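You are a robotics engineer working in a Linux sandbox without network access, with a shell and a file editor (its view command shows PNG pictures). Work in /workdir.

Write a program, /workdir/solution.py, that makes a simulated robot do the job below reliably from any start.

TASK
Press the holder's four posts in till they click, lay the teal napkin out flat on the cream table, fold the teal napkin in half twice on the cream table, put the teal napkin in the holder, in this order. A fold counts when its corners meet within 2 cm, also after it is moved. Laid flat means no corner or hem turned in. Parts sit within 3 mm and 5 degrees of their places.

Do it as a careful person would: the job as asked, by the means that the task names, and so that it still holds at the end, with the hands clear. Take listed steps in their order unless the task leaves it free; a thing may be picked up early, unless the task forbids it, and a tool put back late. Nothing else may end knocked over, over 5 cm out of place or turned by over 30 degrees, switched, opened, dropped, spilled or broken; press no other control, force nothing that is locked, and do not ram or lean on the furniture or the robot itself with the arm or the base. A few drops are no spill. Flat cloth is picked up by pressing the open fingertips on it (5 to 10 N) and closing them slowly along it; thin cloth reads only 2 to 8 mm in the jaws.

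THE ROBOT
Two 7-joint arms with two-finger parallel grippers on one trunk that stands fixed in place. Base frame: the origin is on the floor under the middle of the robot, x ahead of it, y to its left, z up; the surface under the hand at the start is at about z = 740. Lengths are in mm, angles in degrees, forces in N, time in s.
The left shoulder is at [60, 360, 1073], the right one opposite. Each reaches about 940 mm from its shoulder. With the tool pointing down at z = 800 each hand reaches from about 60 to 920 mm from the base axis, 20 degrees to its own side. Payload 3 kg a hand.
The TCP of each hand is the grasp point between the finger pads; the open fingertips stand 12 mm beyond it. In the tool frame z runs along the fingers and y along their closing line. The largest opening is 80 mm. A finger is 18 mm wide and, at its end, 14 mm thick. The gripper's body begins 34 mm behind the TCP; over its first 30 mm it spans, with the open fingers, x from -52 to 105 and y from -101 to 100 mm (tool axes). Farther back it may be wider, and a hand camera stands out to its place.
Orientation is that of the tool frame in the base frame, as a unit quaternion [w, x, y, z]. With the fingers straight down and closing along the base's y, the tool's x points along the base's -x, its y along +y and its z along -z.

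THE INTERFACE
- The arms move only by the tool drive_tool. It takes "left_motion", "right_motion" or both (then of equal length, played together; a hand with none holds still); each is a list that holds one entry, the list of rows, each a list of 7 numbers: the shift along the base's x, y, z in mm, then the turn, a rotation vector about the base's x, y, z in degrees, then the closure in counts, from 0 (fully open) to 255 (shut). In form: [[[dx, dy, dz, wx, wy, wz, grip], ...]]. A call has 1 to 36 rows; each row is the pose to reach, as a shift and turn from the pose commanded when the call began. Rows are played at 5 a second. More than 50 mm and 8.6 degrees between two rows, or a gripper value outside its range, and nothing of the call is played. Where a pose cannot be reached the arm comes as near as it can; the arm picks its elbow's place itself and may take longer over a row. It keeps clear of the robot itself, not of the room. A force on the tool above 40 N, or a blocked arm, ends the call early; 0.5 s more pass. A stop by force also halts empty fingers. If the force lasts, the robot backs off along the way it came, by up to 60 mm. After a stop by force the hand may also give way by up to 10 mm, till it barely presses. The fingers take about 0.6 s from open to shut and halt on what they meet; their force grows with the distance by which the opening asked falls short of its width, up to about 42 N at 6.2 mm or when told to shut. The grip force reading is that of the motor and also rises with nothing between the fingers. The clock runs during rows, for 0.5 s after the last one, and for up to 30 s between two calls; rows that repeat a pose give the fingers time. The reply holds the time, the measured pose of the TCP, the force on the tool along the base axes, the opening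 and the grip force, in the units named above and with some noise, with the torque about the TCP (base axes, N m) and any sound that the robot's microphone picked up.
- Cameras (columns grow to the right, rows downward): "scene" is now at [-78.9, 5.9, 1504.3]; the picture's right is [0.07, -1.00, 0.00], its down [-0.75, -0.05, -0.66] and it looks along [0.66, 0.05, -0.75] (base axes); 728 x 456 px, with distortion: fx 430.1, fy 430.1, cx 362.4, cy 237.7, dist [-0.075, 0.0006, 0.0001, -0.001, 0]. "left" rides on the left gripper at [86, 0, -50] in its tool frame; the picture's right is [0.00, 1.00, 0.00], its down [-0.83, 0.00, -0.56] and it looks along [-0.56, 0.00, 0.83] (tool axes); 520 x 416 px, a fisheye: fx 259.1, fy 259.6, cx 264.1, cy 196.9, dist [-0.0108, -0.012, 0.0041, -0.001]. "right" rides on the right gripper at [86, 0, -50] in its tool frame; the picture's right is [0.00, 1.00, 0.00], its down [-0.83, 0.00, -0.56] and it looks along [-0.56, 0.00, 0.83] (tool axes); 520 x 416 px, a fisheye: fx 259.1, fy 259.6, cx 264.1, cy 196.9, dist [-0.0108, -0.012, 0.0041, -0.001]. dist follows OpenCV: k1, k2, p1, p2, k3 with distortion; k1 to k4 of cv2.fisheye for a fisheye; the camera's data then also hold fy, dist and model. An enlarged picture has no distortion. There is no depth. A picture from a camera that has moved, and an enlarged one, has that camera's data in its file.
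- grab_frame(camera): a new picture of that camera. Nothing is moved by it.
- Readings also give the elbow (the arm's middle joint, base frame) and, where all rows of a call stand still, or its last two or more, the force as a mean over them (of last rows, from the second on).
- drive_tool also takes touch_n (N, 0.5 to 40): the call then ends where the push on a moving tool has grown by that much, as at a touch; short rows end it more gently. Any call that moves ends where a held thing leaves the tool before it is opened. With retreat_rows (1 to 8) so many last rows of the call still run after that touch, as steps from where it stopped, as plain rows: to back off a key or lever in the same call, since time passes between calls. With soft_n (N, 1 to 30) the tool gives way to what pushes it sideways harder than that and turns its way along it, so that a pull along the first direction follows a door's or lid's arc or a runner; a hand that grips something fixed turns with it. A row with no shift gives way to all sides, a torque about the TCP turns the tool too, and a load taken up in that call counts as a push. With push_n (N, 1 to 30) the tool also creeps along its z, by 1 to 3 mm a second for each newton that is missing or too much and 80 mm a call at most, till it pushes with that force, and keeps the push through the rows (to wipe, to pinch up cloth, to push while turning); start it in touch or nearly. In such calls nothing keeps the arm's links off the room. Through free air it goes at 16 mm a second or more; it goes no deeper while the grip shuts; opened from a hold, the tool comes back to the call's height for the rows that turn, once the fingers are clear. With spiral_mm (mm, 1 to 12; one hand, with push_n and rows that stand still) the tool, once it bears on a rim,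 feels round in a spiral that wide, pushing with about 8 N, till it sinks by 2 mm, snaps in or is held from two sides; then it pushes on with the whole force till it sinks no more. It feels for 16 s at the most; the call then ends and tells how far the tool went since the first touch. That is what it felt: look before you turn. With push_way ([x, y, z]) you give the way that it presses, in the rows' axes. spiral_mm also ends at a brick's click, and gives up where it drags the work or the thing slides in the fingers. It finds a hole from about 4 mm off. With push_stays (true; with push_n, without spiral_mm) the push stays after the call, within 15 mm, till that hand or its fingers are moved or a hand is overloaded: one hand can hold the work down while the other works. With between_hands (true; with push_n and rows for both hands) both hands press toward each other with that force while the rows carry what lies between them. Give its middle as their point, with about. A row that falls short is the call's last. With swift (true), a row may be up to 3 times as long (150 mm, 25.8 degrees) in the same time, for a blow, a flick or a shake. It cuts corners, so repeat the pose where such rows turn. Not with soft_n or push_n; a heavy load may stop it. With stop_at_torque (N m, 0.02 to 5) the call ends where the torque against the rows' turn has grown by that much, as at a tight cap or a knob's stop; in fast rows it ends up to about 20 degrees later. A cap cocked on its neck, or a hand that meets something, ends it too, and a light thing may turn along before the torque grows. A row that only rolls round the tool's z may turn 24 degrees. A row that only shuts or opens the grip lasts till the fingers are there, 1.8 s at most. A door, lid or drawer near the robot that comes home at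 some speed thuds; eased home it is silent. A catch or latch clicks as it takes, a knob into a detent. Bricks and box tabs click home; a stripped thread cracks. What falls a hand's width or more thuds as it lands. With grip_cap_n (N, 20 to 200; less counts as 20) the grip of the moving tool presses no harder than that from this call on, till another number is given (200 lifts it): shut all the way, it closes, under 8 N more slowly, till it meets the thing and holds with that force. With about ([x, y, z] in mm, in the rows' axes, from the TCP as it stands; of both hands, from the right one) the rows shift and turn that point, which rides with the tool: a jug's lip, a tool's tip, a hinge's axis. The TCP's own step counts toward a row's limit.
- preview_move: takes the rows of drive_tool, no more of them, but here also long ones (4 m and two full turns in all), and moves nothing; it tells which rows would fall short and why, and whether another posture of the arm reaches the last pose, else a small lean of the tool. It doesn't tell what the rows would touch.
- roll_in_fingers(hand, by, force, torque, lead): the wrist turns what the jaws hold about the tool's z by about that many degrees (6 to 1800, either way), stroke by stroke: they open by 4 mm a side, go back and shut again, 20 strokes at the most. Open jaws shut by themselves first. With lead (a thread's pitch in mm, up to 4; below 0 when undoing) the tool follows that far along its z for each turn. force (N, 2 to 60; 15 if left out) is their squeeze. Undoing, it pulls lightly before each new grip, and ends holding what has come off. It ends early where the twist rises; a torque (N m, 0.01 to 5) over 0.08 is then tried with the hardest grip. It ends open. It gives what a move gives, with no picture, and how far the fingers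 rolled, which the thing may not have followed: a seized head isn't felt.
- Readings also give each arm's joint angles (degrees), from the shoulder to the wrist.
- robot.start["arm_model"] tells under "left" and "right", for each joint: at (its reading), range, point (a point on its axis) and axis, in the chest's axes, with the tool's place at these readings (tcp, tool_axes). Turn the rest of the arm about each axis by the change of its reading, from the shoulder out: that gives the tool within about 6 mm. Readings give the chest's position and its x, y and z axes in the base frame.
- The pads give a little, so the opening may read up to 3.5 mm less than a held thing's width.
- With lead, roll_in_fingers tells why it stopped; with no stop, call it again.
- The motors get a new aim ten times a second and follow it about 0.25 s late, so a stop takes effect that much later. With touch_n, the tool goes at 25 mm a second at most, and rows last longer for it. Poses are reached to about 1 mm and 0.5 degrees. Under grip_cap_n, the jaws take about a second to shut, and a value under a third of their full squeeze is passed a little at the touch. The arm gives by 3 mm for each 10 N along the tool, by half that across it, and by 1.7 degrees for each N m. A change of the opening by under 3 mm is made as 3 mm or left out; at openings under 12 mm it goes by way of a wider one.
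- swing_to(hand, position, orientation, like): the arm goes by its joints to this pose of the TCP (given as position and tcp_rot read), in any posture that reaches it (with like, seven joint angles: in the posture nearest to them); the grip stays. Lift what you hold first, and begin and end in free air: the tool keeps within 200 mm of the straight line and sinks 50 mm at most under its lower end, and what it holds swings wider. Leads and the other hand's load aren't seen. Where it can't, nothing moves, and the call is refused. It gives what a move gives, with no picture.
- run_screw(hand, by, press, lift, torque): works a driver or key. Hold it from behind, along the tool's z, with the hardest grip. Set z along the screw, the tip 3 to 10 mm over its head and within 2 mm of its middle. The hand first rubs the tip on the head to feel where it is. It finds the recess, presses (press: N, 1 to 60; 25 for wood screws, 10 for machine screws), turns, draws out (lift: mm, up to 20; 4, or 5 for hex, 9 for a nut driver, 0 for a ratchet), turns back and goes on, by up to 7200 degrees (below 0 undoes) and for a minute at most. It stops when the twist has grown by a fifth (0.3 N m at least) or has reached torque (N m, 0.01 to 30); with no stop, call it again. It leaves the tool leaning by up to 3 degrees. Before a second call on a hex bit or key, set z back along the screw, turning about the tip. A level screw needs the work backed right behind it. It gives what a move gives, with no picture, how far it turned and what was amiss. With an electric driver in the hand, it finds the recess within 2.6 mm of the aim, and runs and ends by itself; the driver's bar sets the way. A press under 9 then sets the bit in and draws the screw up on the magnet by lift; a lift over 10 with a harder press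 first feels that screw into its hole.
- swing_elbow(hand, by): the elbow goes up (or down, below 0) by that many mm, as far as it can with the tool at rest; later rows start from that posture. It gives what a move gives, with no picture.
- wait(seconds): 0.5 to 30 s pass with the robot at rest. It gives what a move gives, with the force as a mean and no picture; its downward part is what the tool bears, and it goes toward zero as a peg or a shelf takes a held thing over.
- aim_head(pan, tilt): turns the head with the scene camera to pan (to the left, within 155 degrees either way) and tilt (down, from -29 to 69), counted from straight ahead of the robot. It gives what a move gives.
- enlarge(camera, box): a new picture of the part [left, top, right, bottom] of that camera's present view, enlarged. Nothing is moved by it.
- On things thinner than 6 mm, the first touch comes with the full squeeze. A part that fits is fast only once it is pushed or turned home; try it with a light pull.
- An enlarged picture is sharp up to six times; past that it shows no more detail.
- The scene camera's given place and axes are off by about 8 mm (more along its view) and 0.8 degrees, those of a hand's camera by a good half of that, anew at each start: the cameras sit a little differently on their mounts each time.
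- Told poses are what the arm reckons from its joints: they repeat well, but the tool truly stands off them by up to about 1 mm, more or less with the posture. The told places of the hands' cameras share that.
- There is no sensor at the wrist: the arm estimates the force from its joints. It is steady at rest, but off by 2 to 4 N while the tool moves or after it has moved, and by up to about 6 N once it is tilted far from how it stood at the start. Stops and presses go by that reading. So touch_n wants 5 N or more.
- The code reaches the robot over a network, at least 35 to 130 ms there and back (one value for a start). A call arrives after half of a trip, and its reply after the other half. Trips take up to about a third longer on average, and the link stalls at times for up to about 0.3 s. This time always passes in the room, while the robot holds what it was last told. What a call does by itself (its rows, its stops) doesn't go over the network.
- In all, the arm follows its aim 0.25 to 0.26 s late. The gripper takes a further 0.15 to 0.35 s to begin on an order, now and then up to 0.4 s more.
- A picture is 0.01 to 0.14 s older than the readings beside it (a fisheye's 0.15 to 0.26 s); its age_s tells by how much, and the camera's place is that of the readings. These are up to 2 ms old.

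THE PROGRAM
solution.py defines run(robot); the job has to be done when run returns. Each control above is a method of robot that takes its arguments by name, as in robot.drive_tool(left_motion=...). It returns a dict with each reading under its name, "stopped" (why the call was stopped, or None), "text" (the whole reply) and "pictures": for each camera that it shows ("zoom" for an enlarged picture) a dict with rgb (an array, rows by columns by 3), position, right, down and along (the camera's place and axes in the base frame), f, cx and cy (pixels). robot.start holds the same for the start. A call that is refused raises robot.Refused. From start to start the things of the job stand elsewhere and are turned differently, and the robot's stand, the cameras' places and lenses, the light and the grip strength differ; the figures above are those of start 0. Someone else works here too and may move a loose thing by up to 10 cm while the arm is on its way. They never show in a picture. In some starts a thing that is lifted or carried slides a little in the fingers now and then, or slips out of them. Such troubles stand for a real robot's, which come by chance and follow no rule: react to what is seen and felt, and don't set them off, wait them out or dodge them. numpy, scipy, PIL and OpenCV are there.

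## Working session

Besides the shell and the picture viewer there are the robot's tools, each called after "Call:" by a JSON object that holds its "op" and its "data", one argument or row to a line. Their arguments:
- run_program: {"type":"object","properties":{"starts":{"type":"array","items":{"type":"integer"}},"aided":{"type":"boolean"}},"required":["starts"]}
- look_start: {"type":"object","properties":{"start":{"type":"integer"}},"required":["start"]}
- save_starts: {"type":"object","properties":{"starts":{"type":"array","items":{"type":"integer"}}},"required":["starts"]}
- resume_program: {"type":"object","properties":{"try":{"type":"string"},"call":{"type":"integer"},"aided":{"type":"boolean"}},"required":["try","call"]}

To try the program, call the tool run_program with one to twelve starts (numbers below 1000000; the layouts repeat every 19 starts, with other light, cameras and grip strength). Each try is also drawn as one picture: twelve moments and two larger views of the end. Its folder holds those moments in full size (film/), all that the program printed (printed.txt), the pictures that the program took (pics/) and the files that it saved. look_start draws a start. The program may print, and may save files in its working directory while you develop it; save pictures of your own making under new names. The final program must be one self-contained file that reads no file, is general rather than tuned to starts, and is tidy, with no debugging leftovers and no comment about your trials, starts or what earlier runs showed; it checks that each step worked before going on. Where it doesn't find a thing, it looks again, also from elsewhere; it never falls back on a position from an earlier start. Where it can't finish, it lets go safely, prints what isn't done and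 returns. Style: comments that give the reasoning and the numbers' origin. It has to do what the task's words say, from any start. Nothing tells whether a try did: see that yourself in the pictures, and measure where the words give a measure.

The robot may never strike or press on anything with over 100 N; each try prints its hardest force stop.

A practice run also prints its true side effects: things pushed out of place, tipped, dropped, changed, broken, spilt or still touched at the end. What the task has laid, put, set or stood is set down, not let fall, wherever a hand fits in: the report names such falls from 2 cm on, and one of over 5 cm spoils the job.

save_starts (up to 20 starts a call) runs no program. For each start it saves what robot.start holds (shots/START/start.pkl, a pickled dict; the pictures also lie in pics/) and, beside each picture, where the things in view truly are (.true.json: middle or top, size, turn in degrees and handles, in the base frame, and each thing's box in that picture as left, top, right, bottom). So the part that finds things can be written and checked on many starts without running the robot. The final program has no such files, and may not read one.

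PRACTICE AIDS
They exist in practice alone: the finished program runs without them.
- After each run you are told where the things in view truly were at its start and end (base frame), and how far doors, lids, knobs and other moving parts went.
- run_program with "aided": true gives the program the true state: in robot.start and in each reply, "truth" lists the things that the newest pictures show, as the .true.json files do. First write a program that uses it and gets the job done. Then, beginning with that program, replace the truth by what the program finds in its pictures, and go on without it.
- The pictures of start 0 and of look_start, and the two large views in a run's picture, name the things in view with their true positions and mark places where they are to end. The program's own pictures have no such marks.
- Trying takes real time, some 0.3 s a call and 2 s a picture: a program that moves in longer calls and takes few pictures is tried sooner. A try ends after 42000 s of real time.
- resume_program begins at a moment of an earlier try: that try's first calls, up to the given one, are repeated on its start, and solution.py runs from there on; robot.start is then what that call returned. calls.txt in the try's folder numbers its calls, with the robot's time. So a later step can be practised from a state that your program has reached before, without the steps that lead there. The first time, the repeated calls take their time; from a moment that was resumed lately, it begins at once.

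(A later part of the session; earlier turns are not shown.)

Call:
{"op": "resume_program", "data": {
  "try": "runs/033_start9",
  "call": 470,
  "aided": true
}}

```text
start 9: the program ran to its end; ended at 918 s after 36 calls; force stops 3, the hardest at 128 N; side effects: none; picture: runs/034_start9/film.png
truly, at the start (base frame, mm): napkin holder middle [627.0, -216.0, 749.0], turned -7.0 degrees; beech post middle [588.0, 363.0, 778.0], turned -69.0 degrees; beech post middle [634.0, 382.0, 778.0], turned -69.0 degrees; beech post middle [681.0, 400.0, 778.0], turned -69.0 degrees; beech post middle [727.0, 418.0, 778.0], turned -69.0 degrees; teal napkin middle [584.0, 126.0, 763.0], its own corners [[520.0, 113.0, 741.0], [644.0, 35.0, 742.0], [511.0, 170.0, 769.0], [506.0, 239.0, 741.0]], 17% lying open; cream table top [670.0, 20.0, 740.0], turned -90.0 degrees; holder top [627.0, -216.0, 758.0], turned -7.0 degrees; drilled block middle [658.0, 391.0, 749.0], turned -69.0 degrees
truly, at the end (base frame, mm): napkin holder middle [621.0, -335.0, 749.0], turned -3.0 degrees; beech post middle [615.0, -457.0, 779.0], turned -163.0 degrees; beech post middle [743.0, -341.0, 779.0], turned -154.0 degrees; beech post middle [500.0, -329.0, 779.0], turned -118.0 degrees; beech post middle [627.0, -213.0, 779.0], turned -163.0 degrees; teal napkin middle [554.0, 87.0, 743.0], its own corners [[563.0, 264.0, 742.0], [382.0, 36.0, 748.0], [372.0, 21.0, 742.0], [607.0, 271.0, 743.0]], 49% lying open; cream table top [670.0, 20.0, 740.0], turned -90.0 degrees; holder top [621.0, -335.0, 758.0], turned -3.0 degrees; drilled block middle [658.0, 392.0, 749.0], turned -68.0 degrees; drink can ring pull middle [603.0, -623.0, 1024.0], turned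 to -0.0 degrees (shut 0.0, open 100.0); drink can middle [598.0, -620.0, 968.0], turned -120.0 degrees
truly, parts that move: drink can ring pull turns from 0 (shut) to 100 (open) degrees: -0 at the start, -0 to -0 on the way, -0 at the end
```

```bash
cd /workdir; R=$(ls -d runs/* | tail -1); src/lg.sh $R 1,40 200; python src/sheet.py ${R#runs/} 3 420 left
```

```text
 pinch <[454.3 66.9 752. ] yaw -46> z [754.2] F [22.7] w [2] t 842
T 56 25 2 [[615, 270, 744], [390, 41, 749], [375, 19, 743], [630, 268, 743]]
 stop: row 1 (left hand): the force on the tool passed its limit at 116 N (the readings are from after the {'left': <[454.4 66.4 754.6] yaw -46>}
 pinch <[568.8 191.4 752. ] yaw -44> z [754.2] F [17.5] w [2] t 867.1
T 56 17 2 [[586, 258, 741], [383, 28, 743], [372, 15, 742], [627, 269, 743]]
 stop: row 1 (left hand): the force on the tool passed its limit at 50 N (the readings are from after the {'left': <[568.4 191.7 754.8] yaw -45>}
 pinch <[509.7 134.1 752. ] yaw -44> z [754.2] F [25.] w [2.8] t 900.3
T 68 25 2.8 [[557, 263, 742], [386, 57, 745], [376, 40, 742], [601, 268, 744]]
 stop: row 1 (left hand): the force on the tool passed its limit at 128 N (the readings are from after the {'left': <[511.1 133.7 754.7] yaw -44>}
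3 pictures
```

View /workdir/v/a.png

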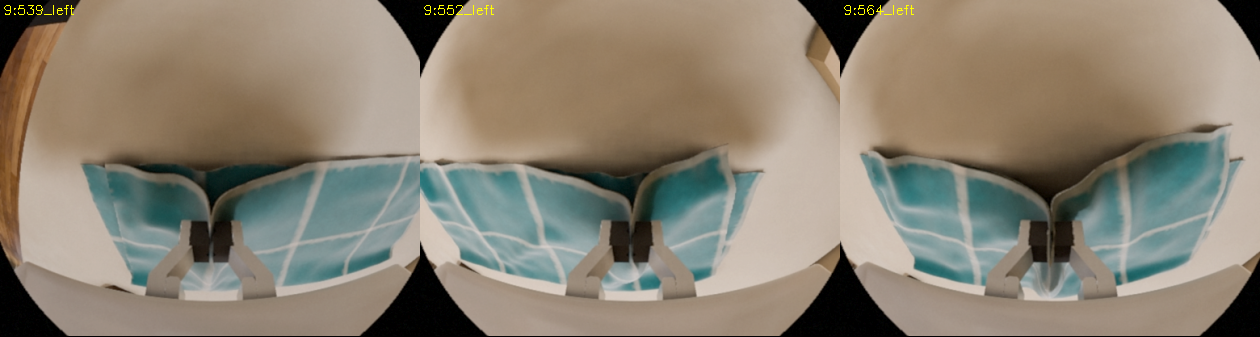

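```bash
cd /workdir; python - <<'E'
s=open('src/z11.py').read()
s=s[:s.index('J1,O1')]+'''JH,JC,O2,P2=72,72,0,10
def run(robot):
    room=Room(robot); restore(room); n=Napkin(room); n.find_lane(); rig=room.rig
    C=corners(rig)[:,:2]; a=C[np.argsort(C[:,0])]; a,b=a[:2].mean(0),a[2:].mean(0); v=unit(b-a); u=-left_of(v); hem=(a+b)/2
    crease(n,{'left':Pinch(hem+16*u+O2*v,angle_of(u),JH,push=P2),'right':Pinch(hem+160*u-O2*v,angle_of(u),JC,push=P2)},np.array([600.,150]),0.)
    n.see('fold2')
'''
open('src/z11.py','w').write(s)
E
python src/build.py z11.py state=016_start9
```

```text
1681 lines
```

Call:
{"op": "resume_program", "data": {
  "try": "runs/033_start9",
  "call": 470,
  "aided": true
}}

```text
start 9: the program ran to its end; ended at 863 s after 18 calls; force stops 0; side effects: none; picture: runs/035_start9/film.png
truly, at the start (base frame, mm): napkin holder middle [627.0, -216.0, 749.0], turned -7.0 degrees; beech post middle [588.0, 363.0, 778.0], turned -69.0 degrees; beech post middle [634.0, 382.0, 778.0], turned -69.0 degrees; beech post middle [681.0, 400.0, 778.0], turned -69.0 degrees; beech post middle [727.0, 418.0, 778.0], turned -69.0 degrees; teal napkin middle [584.0, 126.0, 763.0], its own corners [[520.0, 113.0, 741.0], [644.0, 35.0, 742.0], [511.0, 170.0, 769.0], [506.0, 239.0, 741.0]], 17% lying open; cream table top [670.0, 20.0, 740.0], turned -90.0 degrees; holder top [627.0, -216.0, 758.0], turned -7.0 degrees; drilled block middle [658.0, 391.0, 749.0], turned -69.0 degrees
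truly, at the end (base frame, mm): napkin holder middle [621.0, -335.0, 749.0], turned -3.0 degrees; beech post middle [615.0, -457.0, 779.0], turned -163.0 degrees; beech post middle [743.0, -341.0, 779.0], turned -154.0 degrees; beech post middle [500.0, -329.0, 779.0], turned -118.0 degrees; beech post middle [627.0, -213.0, 779.0], turned -163.0 degrees; teal napkin middle [616.0, 159.0, 743.0], its own corners [[538.0, 254.0, 741.0], [534.0, 251.0, 745.0], [532.0, 254.0, 744.0], [533.0, 251.0, 741.0]], 26% lying open; cream table top [670.0, 20.0, 740.0], turned -90.0 degrees; holder top [621.0, -335.0, 758.0], turned -3.0 degrees; drink can ring pull middle [603.0, -623.0, 1024.0], turned to -0.0 degrees (shut 0.0, open 100.0); drink can middle [598.0, -620.0, 968.0], turned -120.0 degrees
truly, parts that move: drink can ring pull turns from 0 (shut) to 100 (open) degrees: -0 at the start, -0 to -0 on the way, -0 at the end
```

```bash
cd /workdir; R=$(ls -d runs/* | tail -1); src/lg.sh $R 1,40 260; python src/sheet.py ${R#runs/} 3 420 left right zoom
```

```text
 pinch <[520.2 131. 752. ] yaw -46> <[620.6 27.9 752. ] yaw 134> z [754.4 754.1] F [9.1 8.3] w [3.2, 2.9] t 841.4
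 hang side [92. 90. 94. 88.] z [793. 793. 790. 789.] [3.2, 2.9]
SEE fold2 (([623.2, 150.7, -4.2]), 200, 190, (0.958), [C[719 233], C[540 241], C[527 71], C[706 62]]) [([[538, 254, 741], [534, 251, 745], [532, 254, 744], [533, 251, 741]], 0.26, 757)] t 863.2
4 pictures
```

View /workdir/v/a.png

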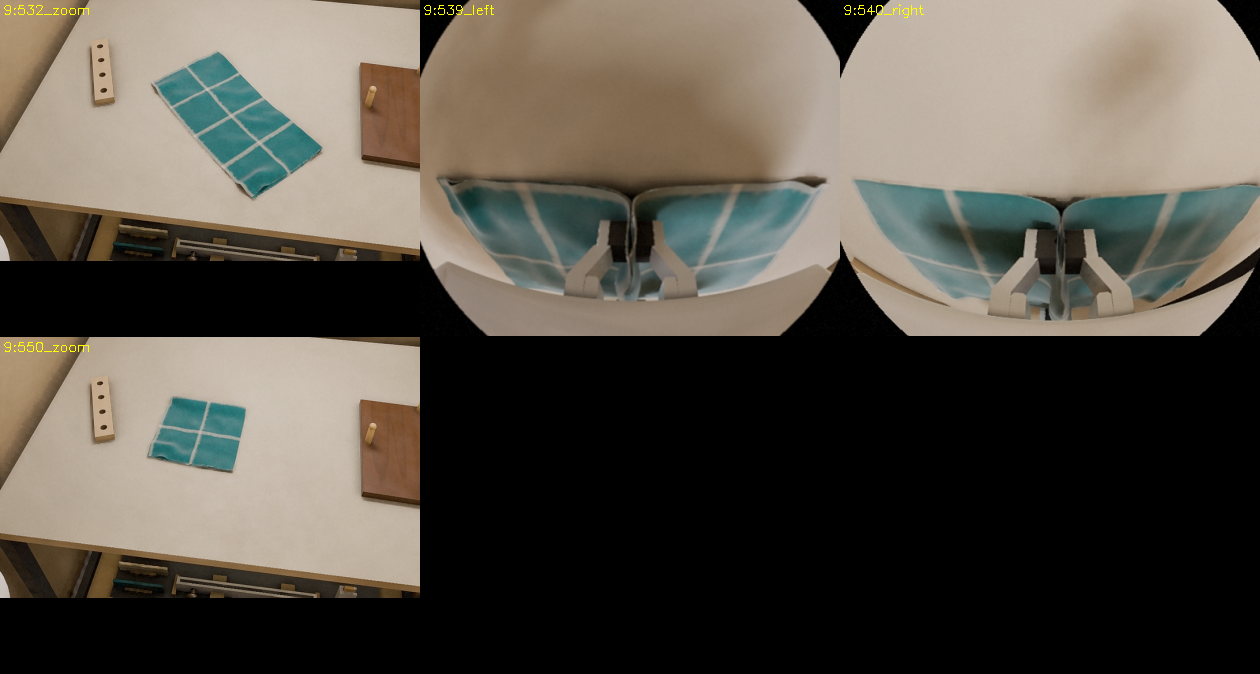

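```bash
cd /workdir; sed -i 's/^JH,JC,O2,P2=.*/JH,JC,O2,P2=72,72,4,10/' src/z11.py; python src/build.py z11.py state=016_start9
```

```text
1681 lines
```

Call:
{"op": "resume_program", "data": {
  "try": "runs/033_start9",
  "call": 470,
  "aided": true
}}

```text
start 9: the program ran to its end; ended at 862 s after 18 calls; force stops 0; side effects: none; picture: runs/036_start9/film.png
truly, at the start (base frame, mm): napkin holder middle [627.0, -216.0, 749.0], turned -7.0 degrees; beech post middle [588.0, 363.0, 778.0], turned -69.0 degrees; beech post middle [634.0, 382.0, 778.0], turned -69.0 degrees; beech post middle [681.0, 400.0, 778.0], turned -69.0 degrees; beech post middle [727.0, 418.0, 778.0], turned -69.0 degrees; teal napkin middle [584.0, 126.0, 763.0], its own corners [[520.0, 113.0, 741.0], [644.0, 35.0, 742.0], [511.0, 170.0, 769.0], [506.0, 239.0, 741.0]], 17% lying open; cream table top [670.0, 20.0, 740.0], turned -90.0 degrees; holder top [627.0, -216.0, 758.0], turned -7.0 degrees; drilled block middle [658.0, 391.0, 749.0], turned -69.0 degrees
truly, at the end (base frame, mm): napkin holder middle [621.0, -335.0, 749.0], turned -3.0 degrees; beech post middle [615.0, -457.0, 779.0], turned -163.0 degrees; beech post middle [743.0, -341.0, 779.0], turned -154.0 degrees; beech post middle [500.0, -329.0, 779.0], turned -118.0 degrees; beech post middle [627.0, -213.0, 779.0], turned -163.0 degrees; teal napkin middle [609.0, 155.0, 743.0], its own corners [[526.0, 244.0, 741.0], [520.0, 240.0, 745.0], [520.0, 244.0, 744.0], [520.0, 240.0, 741.0]], 26% lying open; cream table top [670.0, 20.0, 740.0], turned -90.0 degrees; holder top [621.0, -335.0, 758.0], turned -3.0 degrees; drink can ring pull middle [603.0, -623.0, 1024.0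], turned to -0.0 degrees (shut 0.0, open 100.0); drink can middle [598.0, -620.0, 968.0], turned -120.0 degrees
truly, parts that move: drink can ring pull turns from 0 (shut) to 100 (open) degrees: -0 at the start, -0 to -0 on the way, -0 at the end
```

```bash
cd /workdir; R=$(ls -d runs/* | tail -1); src/lg.sh $R 1,40 260; sed -i 's/^JH,JC,O2,P2=.*/JH,JC,O2,P2=72,72,-3,10/' src/z11.py; python src/build.py z11.py state=016_start9
```

```text
 pinch <[523. 133.8 752. ] yaw -46> <[617.7 25.1 752. ] yaw 134> z [754.4 754. ] F [ 9.4 10.3] w [3.4, 2.9] t 840.3
 hang side [91. 88. 92. 87.] z [791. 790. 789. 788.] [3.4, 2.9]
SEE fold2 (([617.3, 146.5, 0.5]), 201, 189, (0.964), [C[708 234], C[527 229], C[526 60], C[706 59]]) [([[526, 244, 741], [520, 240, 745], [520, 244, 744], [520, 240, 741]], 0.26, 755)] t 861.7
1681 lines
```

Call:
{"op": "resume_program", "data": {
  "try": "runs/033_start9",
  "call": 470,
  "aided": true
}}

```text
start 9: the program ran to its end; ended at 835 s after 6 calls; force stops 0; side effects: none; picture: runs/037_start9/film.png
truly, at the start (base frame, mm): napkin holder middle [627.0, -216.0, 749.0], turned -7.0 degrees; beech post middle [588.0, 363.0, 778.0], turned -69.0 degrees; beech post middle [634.0, 382.0, 778.0], turned -69.0 degrees; beech post middle [681.0, 400.0, 778.0], turned -69.0 degrees; beech post middle [727.0, 418.0, 778.0], turned -69.0 degrees; teal napkin middle [584.0, 126.0, 763.0], its own corners [[520.0, 113.0, 741.0], [644.0, 35.0, 742.0], [511.0, 170.0, 769.0], [506.0, 239.0, 741.0]], 17% lying open; cream table top [670.0, 20.0, 740.0], turned -90.0 degrees; holder top [627.0, -216.0, 758.0], turned -7.0 degrees; drilled block middle [658.0, 391.0, 749.0], turned -69.0 degrees
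truly, at the end (base frame, mm): napkin holder middle [621.0, -335.0, 749.0], turned -3.0 degrees; beech post middle [615.0, -457.0, 779.0], turned -163.0 degrees; beech post middle [743.0, -341.0, 779.0], turned -154.0 degrees; beech post middle [500.0, -329.0, 779.0], turned -118.0 degrees; beech post middle [627.0, -213.0, 779.0], turned -163.0 degrees; teal napkin middle [568.0, 81.0, 742.0], its own corners [[641.0, 273.0, 745.0], [378.0, 15.0, 744.0], [375.0, 12.0, 743.0], [642.0, 270.0, 742.0]], 51% lying open; cream table top [670.0, 20.0, 740.0], turned -90.0 degrees; holder top [621.0, -335.0, 758.0], turned -3.0 degrees; drink can ring pull middle [603.0, -623.0, 1024.0], turned to -0.0 degrees (shut 0.0, open 100.0); drink can middle [598.0, -620.0, 968.0], turned -120.0 degrees
truly, parts that move: drink can ring pull turns from 0 (shut) to 100 (open) degrees: -0 at the start, -0 to -0 on the way, -0 at the end
```

```bash
cd /workdir; R=$(ls -d runs/* | tail -1); src/lg.sh $R 1,40 260; cat src/b_vision.py | sed -n 1,75p
```

```text
no plan (11.851103518885578, {'left': <[518. 128.9 752. ] yaw -46>, 'right': <[622.8 30. 752. ] yaw 134>})
SEE fold2 (([573.7, 72.8, 44.1]), 376, 196, (0.938), [C[643 254], C[383 11], C[ 513 -113], C[764 132]]) [([[641, 273, 745], [378, 15, 744], [375, 12, 743], [642, 270, 742]], 0.51, 753)] t 835.1
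# ---- The things, as measured on them ----
TABLE_SIZE = (690.0, 990.0)
HOLDER_SIDE, HOLDER_Z = 270.0, 758.0
HOLES = 121.0 * np.array([[1, 0], [0, 1], [-1, 0], [0, -1]])   # one in the middle of each side
HOLE_RADIUS = 7.3
BLOCK_SIZE, BLOCK_Z = (200.0, 40.0), 758.0
SEATS = np.array([[-75.0, 0], [-25, 0], [25, 0], [75, 0]])     # the posts' places in the block
POST_RADIUS, POST_LENGTH, POST_FOOT_Z = 7.0, 69.0, 744.0       # block and holder take 14 mm of it
BALL_RADIUS = 7.6                                              # a post ends in a ball at its top
POST_SEEN = 0.35                                               # posts score 0.5 to 0.8, bare table under 0.2
# The cameras' mount errors by the description: degrees, then mm, most along the view.
MOUNT_SPREAD = {camera: share * np.array([0.8, 0.8, 0.8, 8.0, 8.0, 20.0])
                for camera, share in (("scene", 1.0), ("left", 0.6), ("right", 0.6))}


# ---- Finding the rigid things ----

def tints(view, cream=np.zeros(3), blur=0.7):
    """Log red/green, log green/blue and log brightness, each less the table's own value.

    Ratios hardly change in shadow, and taking the table as zero removes a camera's
    colour cast. In the first, teal is under -0.3, beech near 0.17, the holder near 0.35.
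    """
    logs = np.log(cv2.GaussianBlur(view.rgb.astype(np.float32), (0, 0), blur) + 4.0)
    out = np.dstack([logs[..., 0] - logs[..., 1], logs[..., 1] - logs[..., 2], logs[..., 1]])
    return (out - cream).astype(np.float32)


def seen(view, points, margin=4):
    """Which points fall into the picture; a hand camera's own fingers and dark rim are left out."""
    uv = view.project(points)
    inside = np.all((uv > margin) & (uv < view.size - margin), axis=-1)
    if view.picture.get("model") == "fisheye":
        xy = (uv - view.middle) / view.focal
        # The fingertips begin 0.25 rad under the axis; the lens is dark beyond 1.05 rad.
        inside &= (xy[..., 1] < 0.24) & (np.linalg.norm(xy, axis=-1) < 1.0)
    return inside


def cream_of(view, area):
    """The table's tints in this camera: it fills most of that area, so the median is its own."""
    chart = Chart(np.mean(area, 0), 500.0, 8.0)
    grid = chart.grid(TABLE_Z)
    return np.median(view.sample(grid, tints(view))[chart.mask(area) & seen(view, grid)], axis=0)


def best_rectangle(chart, score, size, angles, rim=0.0):
    """The pose at which a rectangle covers the most score, and its mean score there.

    With a rim, the score in a band that wide round it counts against it.
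    """
    best = (-np.inf, None)
    half = math.ceil((math.hypot(*size) / 2 + 1.5 * rim) / chart.step) * chart.step
    stencil = Chart((0, 0), half, chart.step)
    for angle in angles:
        inner = stencil.mask(placed(rectangle(*size), (0, 0, angle)))
        band = stencil.mask(placed(rectangle(size[0] + 2 * rim, size[1] + 2 * rim), (0, 0, angle))) & ~inner
        kernel = inner / inner.sum() - band / max(band.sum(), 1)
        fit = cv2.filter2D(score.astype(np.float32), -1, kernel.astype(np.float32), borderType=cv2.BORDER_CONSTANT)
        _, value, _, cell = cv2.minMaxLoc(fit)
        if value > best[0]:
            best = (value, np.array([*chart.places(cell), angle]))
    return best[1], best[0]


def find_table(view, cream):
    chart = Chart((680.0, 50.0), np.array([560.0, 680.0]), 4.0)
    t = view.sample(chart.grid(TABLE_Z), tints(view, cream, 1.2))
    # The walls are yellower by 0.3, the counter is bluer by 0.12, the table's front is darker.
    top = (np.abs(t[..., 0]) < 0.06) & (t[..., 1] > -0.075) & (t[..., 1] < 0.12) & (t[..., 2] > -0.3)
    pose, share = best_rectangle(chart, top, TABLE_SIZE, np.arange(-8.0, 8.1, 1.0))
    return pose if share > 0.5 else None


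def box_edges(view, feature, pose, size, top_z, reach, light=None):
```

```bash
cd /workdir; tail -7 runs/037_start9/calls.txt | cut -c1-400; cat runs/037_start9/log.txt | cut -c1-250; ls runs/037_start9
```

```text
470 824.6 s enlarge
471 829.4 s drive_tool
472 830.1 s drive_tool
473 832.1 s swing_to
474 835.1 s swing_to
475 835.2 s grab_frame
476 835.3 s enlarge
no plan (11.851103518885578, {'left': <[518.  128.9 752. ] yaw -46 lean [ 0. -0.]>, 'right': <[622.8  30.  752. ] yaw 134 lean [-0.  0.]>})
SEE fold2 (array([573.7,  72.8,  44.1]), 376, 196, np.float64(0.938), [C[643 254], C[383  11], C[ 513 -113], C[764 132]]) [([[641, 273, 745], [378, 15, 744], [375, 12, 743], [642, 270, 742]], 0.51, 753.0)] t 835.1
calls.txt
film
film.png
log.txt
pics
printed.txt
seen.pkl
solution.py
state.pkl
```

```bash
cd /workdir; cat src/z10.py; sed -n 1,400p src/d_posts.py | grep -n "def \|^class \|^[A-Z_]* *=" 
```

```text
def pv(rig,way):
    m={}
    for h in HANDS:
        p0,r0=rig.pose(h).p,rig.rot(h)
        m[h+'_motion']=[[[*map(float,w[h].p-p0),*map(float,Rotation.from_matrix(w[h].rot@r0.T).as_rotvec(degrees=True)),100] for w in way]]
    t=time.time(); r=rig.robot.preview_move(**m); return r,time.time()-t
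def run(robot):
    room=Room(robot); restore(room); rig=room.rig; first=False
    rig.go({'left':Pose([430,300,1000]),'right':Pose([620,-300,1000],180)})
    for xn in (447,405):
      for ys in ((-93,212),(10,315)):
        for name,L,R in (('15/0',[(15,0)]*3,[(0,0)]*3),('0/0',[(0,0)]*3,[(0,0)]*3),('20/-12..0',[(20,0)]*3,[(-12,0),(-6,0),(0,8)]),('0/-25',[(0,0),(10,0),(20,0)],[(-25,0),(-10,0),(0,12)]),('25/0',[(25,0)]*3,[(0,0),(0,0),(0,12)]),('y',[(15,-10)]*3,[(0,12)]*3)):
            def both(t,z,f=1):
                y=ys[0]+t*(ys[1]-ys[0]); li=lambda A:[np.interp(t,[0,.5,1],[a[k] for a in A]) for k in (0,1)]
                return {'left':Pose([xn,y,z],0,li(L)),'right':Pose([xn+150,y,z],180,li(R))}
            a=both(0,1000); way=[{h:rig.pose(h).blend(a[h],t) for h in HANDS} for t in (1,)]+[both(0,754),both(.2,840),both(.5,890),both(.8,840),both(1,762)]
            r,dt=pv(rig,way)
            if first: log(list(r),dt); log(r['text'][:900]); first=False
            import re; log(xn,ys,name,re.sub(r'hand would fall short|the arm would|; another.*|; no clear.*|degrees','',r['text']).replace('\n',' | ')[:170])
3:POST_HOLD = 41.0    # the TCP above a held post's foot: the post's top stays 6 mm under the palm
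4:STRAIGHT_DOWN = [0.0, 0.0, -1.0]
5:SIGHT = 45.0        # with a held post's foot so high over a hole, the camera sees the hole past it
6:PECK = 4.0          # aiming so far under a rim presses on it with 13 N, as the arm gives 3 mm for 10 N
7:ENTERED = 3.2       # a foot that sinks so far is past the bevel of 2 mm; the catch is 10 mm down
9:PECKS = ((-1.5, 0), (1.5, 0), (0, 1.3), (0, -1.3), (-3, 0), (3, 0))
10:LOOSE_SEEN = 0.5    # where no post is known to be: true ones score from 0.6, edges of other things under 0.5
13:class Posts:
16:    def __init__(self, room):
24:    def pose_over(self, hand, place, z, tilt=0.0, spare=0.0):
28:    def lift(self, hand):
32:    def crosswise(self, hand, pose):
36:    def regrip_crosswise(self, hand, pose):
44:    def sight_hole(self, hand, pose):
49:    def take_from_block(self):
74:    def take_upright(self, place, foot_z, hole):
88:    def take_lying(self, post, level):
138:    def views_of_table(self):
151:    def examine(self, view, bar):
177:    def take_loose(self, hole):
203:    def relay_spot(self):
215:    def push_down(self, hand, force):
224:    def peck(self, hand, pose):
241:    def bear(self, hand, pose):
255:    def stand(self, hand):
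265:    def aim(self, hand, pose):
281:    def set_in(self, hand, pose):
293:    def clicked(self):
297:    def press_home(self, hand):
320:    def insert(self, hand, hole):
341:    def reached_by(self, hand, hole, tilt=0.0):
345:    def next_hole(self):
358:    def run(self):
```

```bash
cd /workdir; python - <<'E'
s=open('src/z10.py').read()
s=s[:s.index('def run')]+'''def run(robot):
    import re
    room=Room(robot); restore(room); rig=room.rig
    def pair(mid,ang,gap,z,t):
        u=heading(ang-90)   # left -> right
        yl=wrap(ang-90); yr=ang+90
        return {'left':tilted(at(np.array(mid)-gap/2*u,z),yl,t),'right':tilted(at(np.array(mid)+gap/2*u,z),yr,t)}
    for mid in ((570,80),(620,190),(500,80)):
      for ang in (45,30,15,0):
        out=[]
        for t in (0,5):
          for gap in (175,160,145,130,115):
            way=[pair(mid,ang,gap+120,1000,t),pair(mid,ang,gap,890,t),pair(mid,ang,gap,754,t)]
            r,_=pv(rig,way); out.append('x' if 'would fall short' in r['text'] else 'o')
            if out[-1]=='x' and 'other arm' not in r['text']: out[-1]='?'
          out.append(' ')
        log(mid,ang,''.join(out))
    log(r['text'][:600])
'''
open('src/z10.py','w').write(s)
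E
python src/build.py z10.py state=016_start9
```

```text
1688 lines
```

Call:
{"op": "resume_program", "data": {
  "try": "runs/033_start9",
  "call": 470
}}

```text
start 9: the program ran to its end; ended at 834 s after 120 calls; force stops 0; side effects: none; picture: runs/038_start9/film.png
truly, at the start (base frame, mm): napkin holder middle [627.0, -216.0, 749.0], turned -7.0 degrees; beech post middle [588.0, 363.0, 778.0], turned -69.0 degrees; beech post middle [634.0, 382.0, 778.0], turned -69.0 degrees; beech post middle [681.0, 400.0, 778.0], turned -69.0 degrees; beech post middle [727.0, 418.0, 778.0], turned -69.0 degrees; teal napkin middle [584.0, 126.0, 763.0], its own corners [[520.0, 113.0, 741.0], [644.0, 35.0, 742.0], [511.0, 170.0, 769.0], [506.0, 239.0, 741.0]], 17% lying open; cream table top [670.0, 20.0, 740.0], turned -90.0 degrees; holder top [627.0, -216.0, 758.0], turned -7.0 degrees; drilled block middle [658.0, 391.0, 749.0], turned -69.0 degrees
truly, at the end (base frame, mm): napkin holder middle [621.0, -335.0, 749.0], turned -3.0 degrees; beech post middle [615.0, -457.0, 779.0], turned -163.0 degrees; beech post middle [743.0, -341.0, 779.0], turned -154.0 degrees; beech post middle [500.0, -329.0, 779.0], turned -118.0 degrees; beech post middle [627.0, -213.0, 779.0], turned -163.0 degrees; teal napkin middle [568.0, 81.0, 742.0], its own corners [[641.0, 273.0, 745.0], [378.0, 15.0, 744.0], [375.0, 12.0, 743.0], [642.0, 270.0, 742.0]], 51% lying open; cream table top [670.0, 20.0, 740.0], turned -90.0 degrees; holder top [621.0, -335.0, 758.0], turned -3.0 degrees; drink can ring pull middle [603.0, -623.0, 1024.0], turned to -0.0 degrees (shut 0.0, open 100.0); drink can middle [598.0, -620.0, 968.0], turned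 -120.0 degrees
truly, parts that move: drink can ring pull turns from 0 (shut) to 100 (open) degrees: -0 at the start, -0 to -0 on the way, -0 at the end
```

```bash
cd /workdir; R=$(ls -d runs/* | tail -1); cat $R/log.txt
```

```text
(570, 80) 45 oooxx ooooo 
(570, 80) 30 ooooo ooooo 
(570, 80) 15 ooooo ooooo 
(570, 80) 0 ooooo ooooo 
(620, 190) 45 ??xxx ????? 
(620, 190) 30 ooooo ooooo 
(620, 190) 15 ooooo ooooo 
(620, 190) 0 ooooo ooooo 
(500, 80) 45 oooxx ooooo 
(500, 80) 30 ooooo ooooo 
(500, 80) 15 ooooo ooooo 
(500, 80) 0 ooooo ooooo 
every row is in reach
```

```bash
cd /workdir; for r in 016_start9 017_start4 019_start9 020_start9; do for z in z3 z4 z5 z6 z7; do python - "$r" "$z" <<'E'
import sys
a=open(f'/workdir/runs/{sys.argv[1]}/solution.py').read(); b=open(f'/workdir/src/{sys.argv[2]}.py').read()
if b[:300] in a: print(sys.argv[1:], b in a)
E
done; done; cat src/z6.py; src/lg.sh runs/019_start9 1,60 170 " pinch\|stop" | grep SEE | cut -c1-220
```

```text
['019_start9', 'z3'] False
['019_start9', 'z4'] True
['019_start9', 'z5'] False
['019_start9', 'z6'] False
['019_start9', 'z7'] False
['020_start9', 'z3'] False
['020_start9', 'z4'] False
['020_start9', 'z5'] True
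['020_start9', 'z6'] False
['020_start9', 'z7'] False
def see(room,tag):
    room.park()
    v=room.look_closely(placed(rectangle(620,640),(room.x0,room.y0,0)))
    chart=Chart(room.table,np.array([345.,495.]),1.5)
    o=Outline(v,room.cream['scene'],chart,np.ones(chart.shape,bool))
    keep(room,tag,v)
    log('SEE',tag,'area',round(o.area/1000,1),devtruth(room.rig,'teal napkin'),'t',room.rig.now['time_s'])
    return o,nap(room.rig)
def zone(room):
    low=placed(rectangle(270,270),room.holder)[:,1].max(); high=placed(rectangle(*BLOCK_SIZE),room.block)[:,1].min()
    room.y0=min(low+270,max((low+high)/2,high-225)); room.near=room.table[0]-345
    room.far=min(60+math.sqrt(765**2-(room.y0-160+360)**2),780); room.x0=room.far-150

def tip_drop(t): t=math.radians(abs(t)); return TIP*math.cos(t)+9*math.sin(t)

def crease_pinch(room,hands,a,b,jaws=44,push=7):
    rig=room.rig; u=unit(a-b); poses={}
    for h,p in zip(HANDS,(a,b)):
        yaw=angle_of(-SIDE[h]*u); mid=bearing(h,p)+np.mean(ROLL_RANGE[h]); yaw=mid+wrap(yaw-mid)
        poses[h]=next(q for q in (tilted(at(p,TABLE_Z+tip_drop(t)),yaw,t) for t in (0,-15,-28,12)) if hands.clear(h,q))
    r=rig.follow({h:[p.at_height(950),p.moved(25*UP)] for h,p in poses.items()},opening=jaws,rest=1)
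    rig.go({h:p.moved(9*UP) for h,p in poses.items()},speed=40)
    rig.set_jaws(HANDS,jaws,rest=3,push_n=push,push_way=STRAIGHT_DOWN)
    f=[rig.force(h)[2] for h in HANDS]; now={h:rig.pose(h) for h in HANDS}
    rig.set_jaws(HANDS,0,rows=8,push_n=push,push_way=STRAIGHT_DOWN)
    rig.go({h:rig.pose(h).moved(15*UP) for h in HANDS},speed=60)
    log(' pinch',poses,now,f,'w',[rig.width(h) for h in HANDS])
    return all(rig.width(h)>0.9 for h in HANDS)
def lay_fold(room,centre,ang,L=187):
    """ang: direction of travel"""
    rig=room.rig; d=heading(ang); P={h:rig.pose(h) for h in HANDS}; v=P['left'].p[:2]-P['right'].p[:2]; gap=np.linalg.norm(v)
    u=left_of(d); u=u if u@v>0 else -u; turn=wrap(angle_of(u)-angle_of(v))
    def both(s,z,f=1):
        c=centre+s*d; uu=heading(angle_of(v)+f*turn)
        return {h:Pose(at(c+SIDE[h]*uu*gap/2,z),P[h].yaw+f*turn) for h in HANDS}
    def via(way,**k): rig.follow({h:[w[h] for w in way] for h in HANDS},**k)
    top=TOUCH_Z+L+20
    via([{h:p.at_height(top) for h,p in P.items()}],speed=120,rest=1)
    via([both(-80,top,.33),both(-140,top,.67),both(-170,top)],speed=120,rest=4); log(' hang',[rig.pose(h) for h in HANDS],devtruth(rig,'teal napkin')); rig.look('left'); rig.look('scene')
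    via([both(-150,top-35),both(30,TOUCH_Z+35),both(L/2-20,TOUCH_Z+8)],speed=110,rest=1); rig.look('left')
    now={h:rig.pose(h) for h in HANDS}; ts=list(np.linspace(0,1,6)[1:])+[1]
    rig.play({h:[(now[h].moved(at(d*22*t,0)),44*t) for t in ts] for h in HANDS})
    rig.go({h:rig.pose(h).moved(at(d*10,60)) for h in HANDS},speed=80)
def run(robot):
    room=Room(robot); hands=Hands(room); rig=room.rig; restore(room); zone(room)
    C=corners(rig)[:,:2]; s=sorted(C,key=lambda c:-c[1]); a,b=(s[0]+s[1])/2,(s[2]+s[3])/2; u=unit(a-b)
    if not crease_pinch(room,hands,a-7*u,b+7*u): return
    lay_fold(room,np.array([580.,90]),45)
    o,n=see(room,'fold1')
    box=cv2.minAreaRect(o.points.astype(np.float32)); c=np.array(box[0]); w=min(box[1]); u=heading(box[2] if box[1][0]<box[1][1] else box[2]+90); u=u*np.sign(u[1]); log(box)
    if crease_pinch(room,hands,c+u*(w/2-8),c-u*(w/2-8)):
        lay_fold(room,np.array([580.,70]),0)
    see(room,'fold2')
SEE round0 area 115.2 [([[735, 202, 751], [758, -59, 765], [482, -86, 741], [494, 280, 745]], 0.84, 770)] t 569.1
SEE round1 area 128.2 [([[456, 284, 743], [457, -87, 751], [791, -83, 771], [826, 263, 746]], 0.94, 771)] t 600.5
SEE round2 area 120.6 [([[762, 241, 742], [787, -86, 770], [479, -131, 741], [465, 241, 743]], 0.87, 770)] t 637.7
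SEE round3 area 118.8 [([[762, 242, 742], [778, -88, 770], [475, -119, 741], [466, 237, 744]], 0.86, 770)] t 656.5
SEE last area 113.4 [([[480, 289, 743], [470, -84, 741], [778, -86, 741], [760, 228, 747]], 0.84, 771)] t 689.3
```

```bash
cd /workdir; sed -n '20,200p' src/z4.py; sed -n '12,70p' src/z5.py; src/lg.sh runs/020_start9 1,60 200 "stop" | cut -c1-200
```

```text
    rig.go({h:p.moved(6*UP) for h,p in poses.items()},speed=40)
    rig.set_jaws(HANDS,jaws,rest=3,push_n=push,push_way=STRAIGHT_DOWN)
    f=[rig.force(h)[2] for h in HANDS]; now={h:rig.pose(h) for h in HANDS}
    ts=list(np.linspace(0,1,9)[1:])+[1,1]
    rig.play({h:[(now[h].moved(at(-SIDE[h]*u*jaws/2*t,0)),jaws*(1-t)) for t in ts] for h in HANDS},push_n=push,push_way=STRAIGHT_DOWN)
    rig.go({h:rig.pose(h).moved(15*UP) for h in HANDS},speed=60)
    log(' pinch',inset,jaws,tilt,beyond,'z',[now[h].p[2] for h in HANDS],f,'w',[rig.width(h) for h in HANDS],[rig.force(h)[1] for h in HANDS])
    return all(rig.width(h)>0.9 for h in HANDS)
def release(rig,jaws,u,on):
    now={h:rig.pose(h) for h in HANDS}; ts=list(np.linspace(0,1,6)[1:])+[1]
    rig.play({h:[(now[h].moved(at(SIDE[h]*u*jaws/2*t,0)),jaws*t) for t in ts] for h in HANDS})
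    rig.follow({h:[rig.pose(h).moved(at(on,4)),rig.pose(h).moved(at(on*1.3,60))] for h in HANDS},speed=80)
def run(robot):
    room=Room(robot); hands=Hands(room); rig=room.rig; restore(room); zone(room)
    for r,(inset,jaws,tilt,beyond,on) in enumerate([(5,44,0,7,0),(5,44,30,7,30),(2,36,0,5,30),(8,44,0,7,30)]):
        o,n=see(room,f'round{r}'); C=corners(rig)[:,:2]
        a,b=sorted(sorted(C,key=lambda c:c[0])[:2],key=lambda c:-c[1]); u=unit(a-b)
        ok=hem_pinch(rig,{'left':a,'right':b,'n':np.array([u[1],-u[0]])},inset,jaws,tilt,beyond); rig.look('left')
        if not ok: hands.let_go(HANDS); continue
        gap=dist(rig.pose('left').p,rig.pose('right').p)
        def both(x,z): return {h:Pose([x,room.y0+SIDE[h]*gap/2,z],0) for h in HANDS}
        xs=max(room.near-30,330)
        way=[both(480,950),both(450,HANG_Z),both(xs,HANG_Z-20)]
        rig.follow({h:[w[h] for w in way] for h in HANDS},rest=3); log(' hang',devtruth(rig,'teal napkin'),[rig.force(h)[1] for h in HANDS])
        way=[both(xs+30,TOUCH_Z+330),both(room.far-70,TOUCH_Z+45),both(room.far,TOUCH_Z+8)]
        rig.follow({h:[w[h] for w in way] for h in HANDS},speed=130,rest=1); rig.look('left')
        release(rig,jaws,np.array([0,1.]),np.array([on,0.]))
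    see(room,'last')
    room.far=min(60+math.sqrt(765**2-(room.y0-160+360)**2),780); room.x0=room.far-150

def tip_drop(t): t=math.radians(abs(t)); return TIP*math.cos(t)+9*math.sin(t)
def hem_pinch(rig,C,inset,jaws,tilt,beyond,push=7):
    """C: {hand: corner}; n points from the hem into the cloth"""
    u=unit(C['left']-C['right']); n=C['n']; yaw=angle_of(np.array([u[1],-u[0]]))
    poses={h:tilted(at(C[h]-SIDE[h]*u*(jaws/2+beyond)+n*inset,TABLE_Z+tip_drop(tilt)),yaw,tilt) for h in HANDS}
    rig.follow({h:[p.at_height(950),p.moved(22*UP)] for h,p in poses.items()},opening=jaws,rest=1)
    rig.go({h:p.moved(6*UP) for h,p in poses.items()},speed=40)
    rig.set_jaws(HANDS,jaws,rest=3,push_n=push,push_way=STRAIGHT_DOWN)
    f=[rig.force(h)[2] for h in HANDS]; now={h:rig.pose(h) for h in HANDS}
    ts=list(np.linspace(0,1,9)[1:])+[1,1]
    rig.play({h:[(now[h].moved(at(-SIDE[h]*u*jaws/2*t,0)),jaws*(1-t)) for t in ts] for h in HANDS},push_n=push,push_way=STRAIGHT_DOWN)
    rig.go({h:rig.pose(h).moved(15*UP) for h in HANDS},speed=60)
    log(' pinch',inset,jaws,tilt,beyond,'z',[now[h].p[2] for h in HANDS],f,'w',[rig.width(h) for h in HANDS],[rig.force(h)[1] for h in HANDS])
    return all(rig.width(h)>0.9 for h in HANDS)
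def release(rig,jaws,u,on):
    now={h:rig.pose(h) for h in HANDS}; ts=list(np.linspace(0,1,6)[1:])+[1]
    rig.play({h:[(now[h].moved(at(SIDE[h]*u*jaws/2*t,0)),jaws*t) for t in ts] for h in HANDS})
    rig.follow({h:[rig.pose(h).moved(at(on,4)),rig.pose(h).moved(at(on*1.3,60))] for h in HANDS},speed=80)

def edge(rig,far):
    C=corners(rig)[:,:2]; s=sorted(C,key=lambda c:c[0]); a,b=sorted(s[2:] if far else s[:2],key=lambda c:-c[1]); u=unit(a-b)
    return {'left':a,'right':b,'n':np.array([u[1],-u[0]])*(-1 if far else 1)},u
def run(robot):
    room=Room(robot); hands=Hands(room); rig=room.rig; restore(room); zone(room)
    for r,h0 in enumerate([30,55,None]):
        o,n=see(room,f'round{r}'); C,u=edge(rig,False)
        ok=hem_pinch(rig,C,5,44,0,7)
        if not ok: hands.let_go(HANDS); continue
        gap=dist(rig.pose('left').p,rig.pose('right').p)
        def both(x,z,tilt=0): return {h:tilted([x,room.y0+SIDE[h]*gap/2,z],0,tilt) for h in HANDS}
        def via(way,**k): rig.follow({h:[w[h] for w in way] for h in HANDS},**k)
        if h0:
            xs=max(room.near-30,330)
            via([both(480,950),both(450,HANG_Z),both(xs,HANG_Z-20)],rest=3)
            via([both(xs+30,TOUCH_Z+330),both(room.far-120,TOUCH_Z+h0+30),both(room.far-20,TOUCH_Z+h0)],speed=130,rest=1); rig.look('left')
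            release(rig,44,np.array([0,1.]),np.array([20,0.]))
        else:
            via([both(560,950),both(700,HANG_Z,20),both(840,HANG_Z-20,40)],rest=5); log(' hang',rig.pose('right'),devtruth(rig,'teal napkin')); rig.look('scene')
            via([both(800,TOUCH_Z+335,35),both(470,TOUCH_Z+45),both(400,TOUCH_Z+6)],speed=130,rest=1); rig.look('left')
            release(rig,44,np.array([0,1.]),np.array([0,0.]))
    o,n=see(room,'flat'); C,u=edge(rig,True); N,_=edge(rig,False)
    if hem_pinch(rig,C,5,44,0,7):
        st={h:rig.pose(h) for h in HANDS}; way=[]
        for t in np.linspace(0,1,9)[1:]:
            s=(1-math.cos(math.pi*t*0.9))/2/((1-math.cos(math.pi*0.9))/2)
            way.append({h:tilted(at(st[h].p[:2]+s*(N[h]-C[h]-C['n']*20),TOUCH_Z+25*t+125*math.sin(math.pi*t)),st[h].yaw,0) for h in HANDS})
            for h in HANDS: way[-1][h].lean=-C['n']*25*t
        rig.follow({h:[w[h] for w in way] for h in HANDS},speed=130,rest=1); rig.look('left'); log(' end',rig.pose('left'),devtruth(rig,'teal napkin'))
        release(rig,44,u,C['n']*20)
    see(room,'last')
SEE round0 area 115.7 [([[488, 289, 743], [466, -83, 741], [786, -84, 757], [789, 224, 769]], 0.85, 769)] t 689.7
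 pinch 5 44 0 7 z [(753.9), (753.8)] [(11.2), (5.1)] w [1.8, 2] [(-1.8), (0.3)]
SEE round1 area 117 [([[748, 245, 742], [743, -81, 741], [466, -125, 742], [455, 241, 749]], 0.85, 762)] t 721.4
 pinch 5 44 0 7 z [(754), (753.8)] [(3), (8.4)] w [2, 1.8] [(-1), (0.8)]
SEE round2 area 117.2 [([[470, 279, 742], [461, -90, 741], [756, -92, 746], [740, 248, 744]], 0.86, 765)] t 752.5
 pinch 5 44 0 7 z [(753.8), (753.9)] [(1.6), (5.8)] w [1.8, 2] [(-2.1), (-0.9)]
 hang <[ 839.9 -55.5 1140.2] yaw -1 lean [39.9 -0.3]> [([[853, 220, 1117], [854, -62, 1116], [885, -113, 830], [901, 234, 820]], 0.11, 1156)]
SEE flat area 130.4 [([[397, 253, 743], [396, -95, 741], [761, -115, 741], [765, 258, 741]], 0.97, 754)] t 782.9
 pinch 5 44 0 7 z [(753.9), (754.1)] [(7.6), (3.4)] w [2, 2] [(-0.5), (0.2)]
 end <[412. 201.1 777.5] yaw -1 lean [25.1 -0.2]> [([[396, 261, 743], [396, -101, 741], [428, -51, 754], [429, 210, 756]], 0.43, 781)]
SEE last area 56.4 [([[397, 265, 742], [397, -106, 741], [419, -86, 750], [441, 209, 742]], 0.43, 780)] t 814.8
```

```bash
cd /workdir; grep -n "def stretch_out\|def spread\|def stretch\|touch_n" runs/017_start4/solution.py | head; python - <<'E'
s=open('/workdir/runs/017_start4/solution.py').read()
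i=s.index('class Hands'); t=s[i:]
import re
j=t.find('def stretch'); print(t[j:j+1500])
E
sed -n '12,74p' src/z3.py | cut -c1-220; ls runs | tr '\n' ' '
```

```text
126:def stretch(hand, pose):
793:        self.rig.go({hand: pose}, touch_n=8)
1001:        self.rig.go({giver: pose}, touch_n=8)
1141:            if not self.rig.go({hand: pose.moved(5 * UP)}, touch_n=7)["stopped"]:
1201:            self.rig.go({hand: home.moved(-3 * UP)}, touch_n=7)
1370:            self.rig.go({hand: pose.moved(-3 * UP)}, touch_n=6)

    room.far=min(60+math.sqrt(765**2-(room.y0-160+360)**2),780); room.x0=room.far-150
def pair_poses(hands,tips,inset=30):
    tips=sorted(tips,key=lambda t:-t[0][1]); best=None
    for order in (tips,tips[::-1]):
        line=angle_of(order[0][0]-order[1][0])
        if not -10<wrap(line-90)+90<190: continue
        opts=[]
        for h,t in zip(HANDS,order):
            d=wrap(t[1]-(line if h=='left' else line+180)); swing=wrap(90-line)+(d-45*SIDE[h]*-1)
            opts.append([(c,p,p.yaw+swing) for c,p in hands.stances(h,t[0]-inset*heading(t[1]),t[1]) if all(reaches(h,Pose([x,hands.room.y0+SIDE[h]*160,900],p.yaw+swing)) for x in (400,700))][:8])
        for a in opts[0]:
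            for b in opts[1]:
                if (best is None or a[0]+b[0]<best[0]) and hands.apart([a[1],b[1]]): best=(a[0]+b[0],{'left':a[1],'right':b[1]},{'left':a[2],'right':b[2]})
    return best
def pinch1(rig,h,pose,jaws,push=7,rows=7):
    rig.go({h:pose.moved(22*UP)},speed=150,opening=jaws)
    rig.go({h:pose.moved(6*UP)},speed=40)
    rig.set_jaws([h],jaws,rest=3,push_n=push,push_way=STRAIGHT_DOWN)
    z,f=rig.pose(h).p[2],rig.force(h)[2]
    rig.set_jaws([h],0.0,rows=rows,rest=2,push_n=push,push_way=STRAIGHT_DOWN)
    z2,f2,w=rig.pose(h).p[2],rig.force(h)[2],rig.width(h)
    rig.go({h:rig.pose(h).moved(15*UP)},speed=60)
    log(' pinch',h,pose,'jaws',jaws,'push',push,'z',z,f,z2,f2,'w',w,rig.width(h))
    return rig.width(h)>0.9
def spread(room,hands,poses,yaws):
    rig=room.rig
    hands.hover(poses)
    for h,p in poses.items():
        if not any(pinch1(rig,h,p,j) for j in (45,55,65)): hands.let_go(HANDS); return
        rig.look(h)
    gap=dist(poses['left'].p,poses['right'].p)
    def both(x,z,g): return {h:Pose([x,room.y0+SIDE[h]*g/2,z],yaws[h]) for h in HANDS}
    xs=max(room.near-30,330); xh=max(room.near+90,450)
    up={h:rig.pose(h).at_height(950) for h in HANDS}
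    rig.follow({h:[up[h],both(xh,HANG_Z,gap-10)[h]] for h in HANDS},rest=2)
    for _ in range(12):
        rig.wait(0.5); f=[rig.force(h)[1] for h in HANDS]; gap=dist(rig.pose('left').p,rig.pose('right').p)
        log('  stretch',round(gap),f,[rig.width(h) for h in HANDS])
        if f[1]-f[0]>6 or gap>340: break
        rig.go(both(xh,HANG_Z,gap+10),speed=50)
    gap-=6
    rig.go(both(xh,HANG_Z,gap),speed=60); rig.look('scene'); [rig.look(h) for h in HANDS]; log(' hang',devtruth(rig,'teal napkin'))
    way=[both(xs,HANG_Z-20,gap),both(xs+30,TOUCH_Z+330,gap),both(room.far-70,TOUCH_Z+45,gap),both(room.far,TOUCH_Z+6,gap)]
    rig.go(way[0],speed=100,rest=3)
    rig.follow({h:[w[h] for w in way[1:]] for h in HANDS},speed=130,rest=1)
    log('  laid',[rig.pose(h) for h in HANDS],[rig.width(h) for h in HANDS],[rig.force(h) for h in HANDS]); [rig.look(h) for h in HANDS]
    hands.let_go(HANDS)
def run(robot):
    room=Room(robot); hands=Hands(room); restore(room); zone(room)
    for r in range(3):
        o,n=see(room,f'round{r}')
        if n['lies_open']>0.97: break
        tips=o.tips(); C=np.array(n['own_corners'])
        match={k:t for k in range(4) for t in tips if dist(t[0],C[k,:2])<18 and C[k,2]<760 and not any(dist(C[j],C[k])<35 for j in range(4) if j!=k)}
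        best=None
        for k in range(4):
            if k in match and (k+1)%4 in match:
                p=pair_poses(hands,[match[k],match[(k+1)%4]])
                if p and (best is None or p[0]<best[0]): best=p
        log(' choice',list(match),best)
        if best is None: break
        spread(room,hands,best[1],best[2])
    else: see(room,'last')
002_start1 003_start0 004_start0 005_start18 005_start5 005_start9 006_start0 006_start17 006_start18 006_start2 006_start24 006_start7 007_start0 007_start18 007_start24 007_start7 008_start7 009_start0 009_start18 009_start5 009_start7 010_start0 010_start1 010_start15 010_start16 010_start17 010_start18 010_start5 010_start7 011_start1 011_start15 011_start17 011_start32 011_start5 011_start7 012_start32 013_start1 013_start15 013_start32 013_start7 014_start15 015_start1 015_start13 015_start15 015_start17 015_start5 015_start7 016_start0 016_start11 016_start14 016_start16 016_start2 016_start4 016_start7 016_start9 017_start0 017_start11 017_start14 017_start16 017_start4 017_start7 018_start9 019_start9 020_start9 021_start9 022_start9 023_start9 024_start9 025_start9 026_start9 027_start9 028_start9 029_start9 030_start9 031_start9 032_start9 033_start9 034_start9 035_start9 036_start9 037_start9 038_start9 
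```

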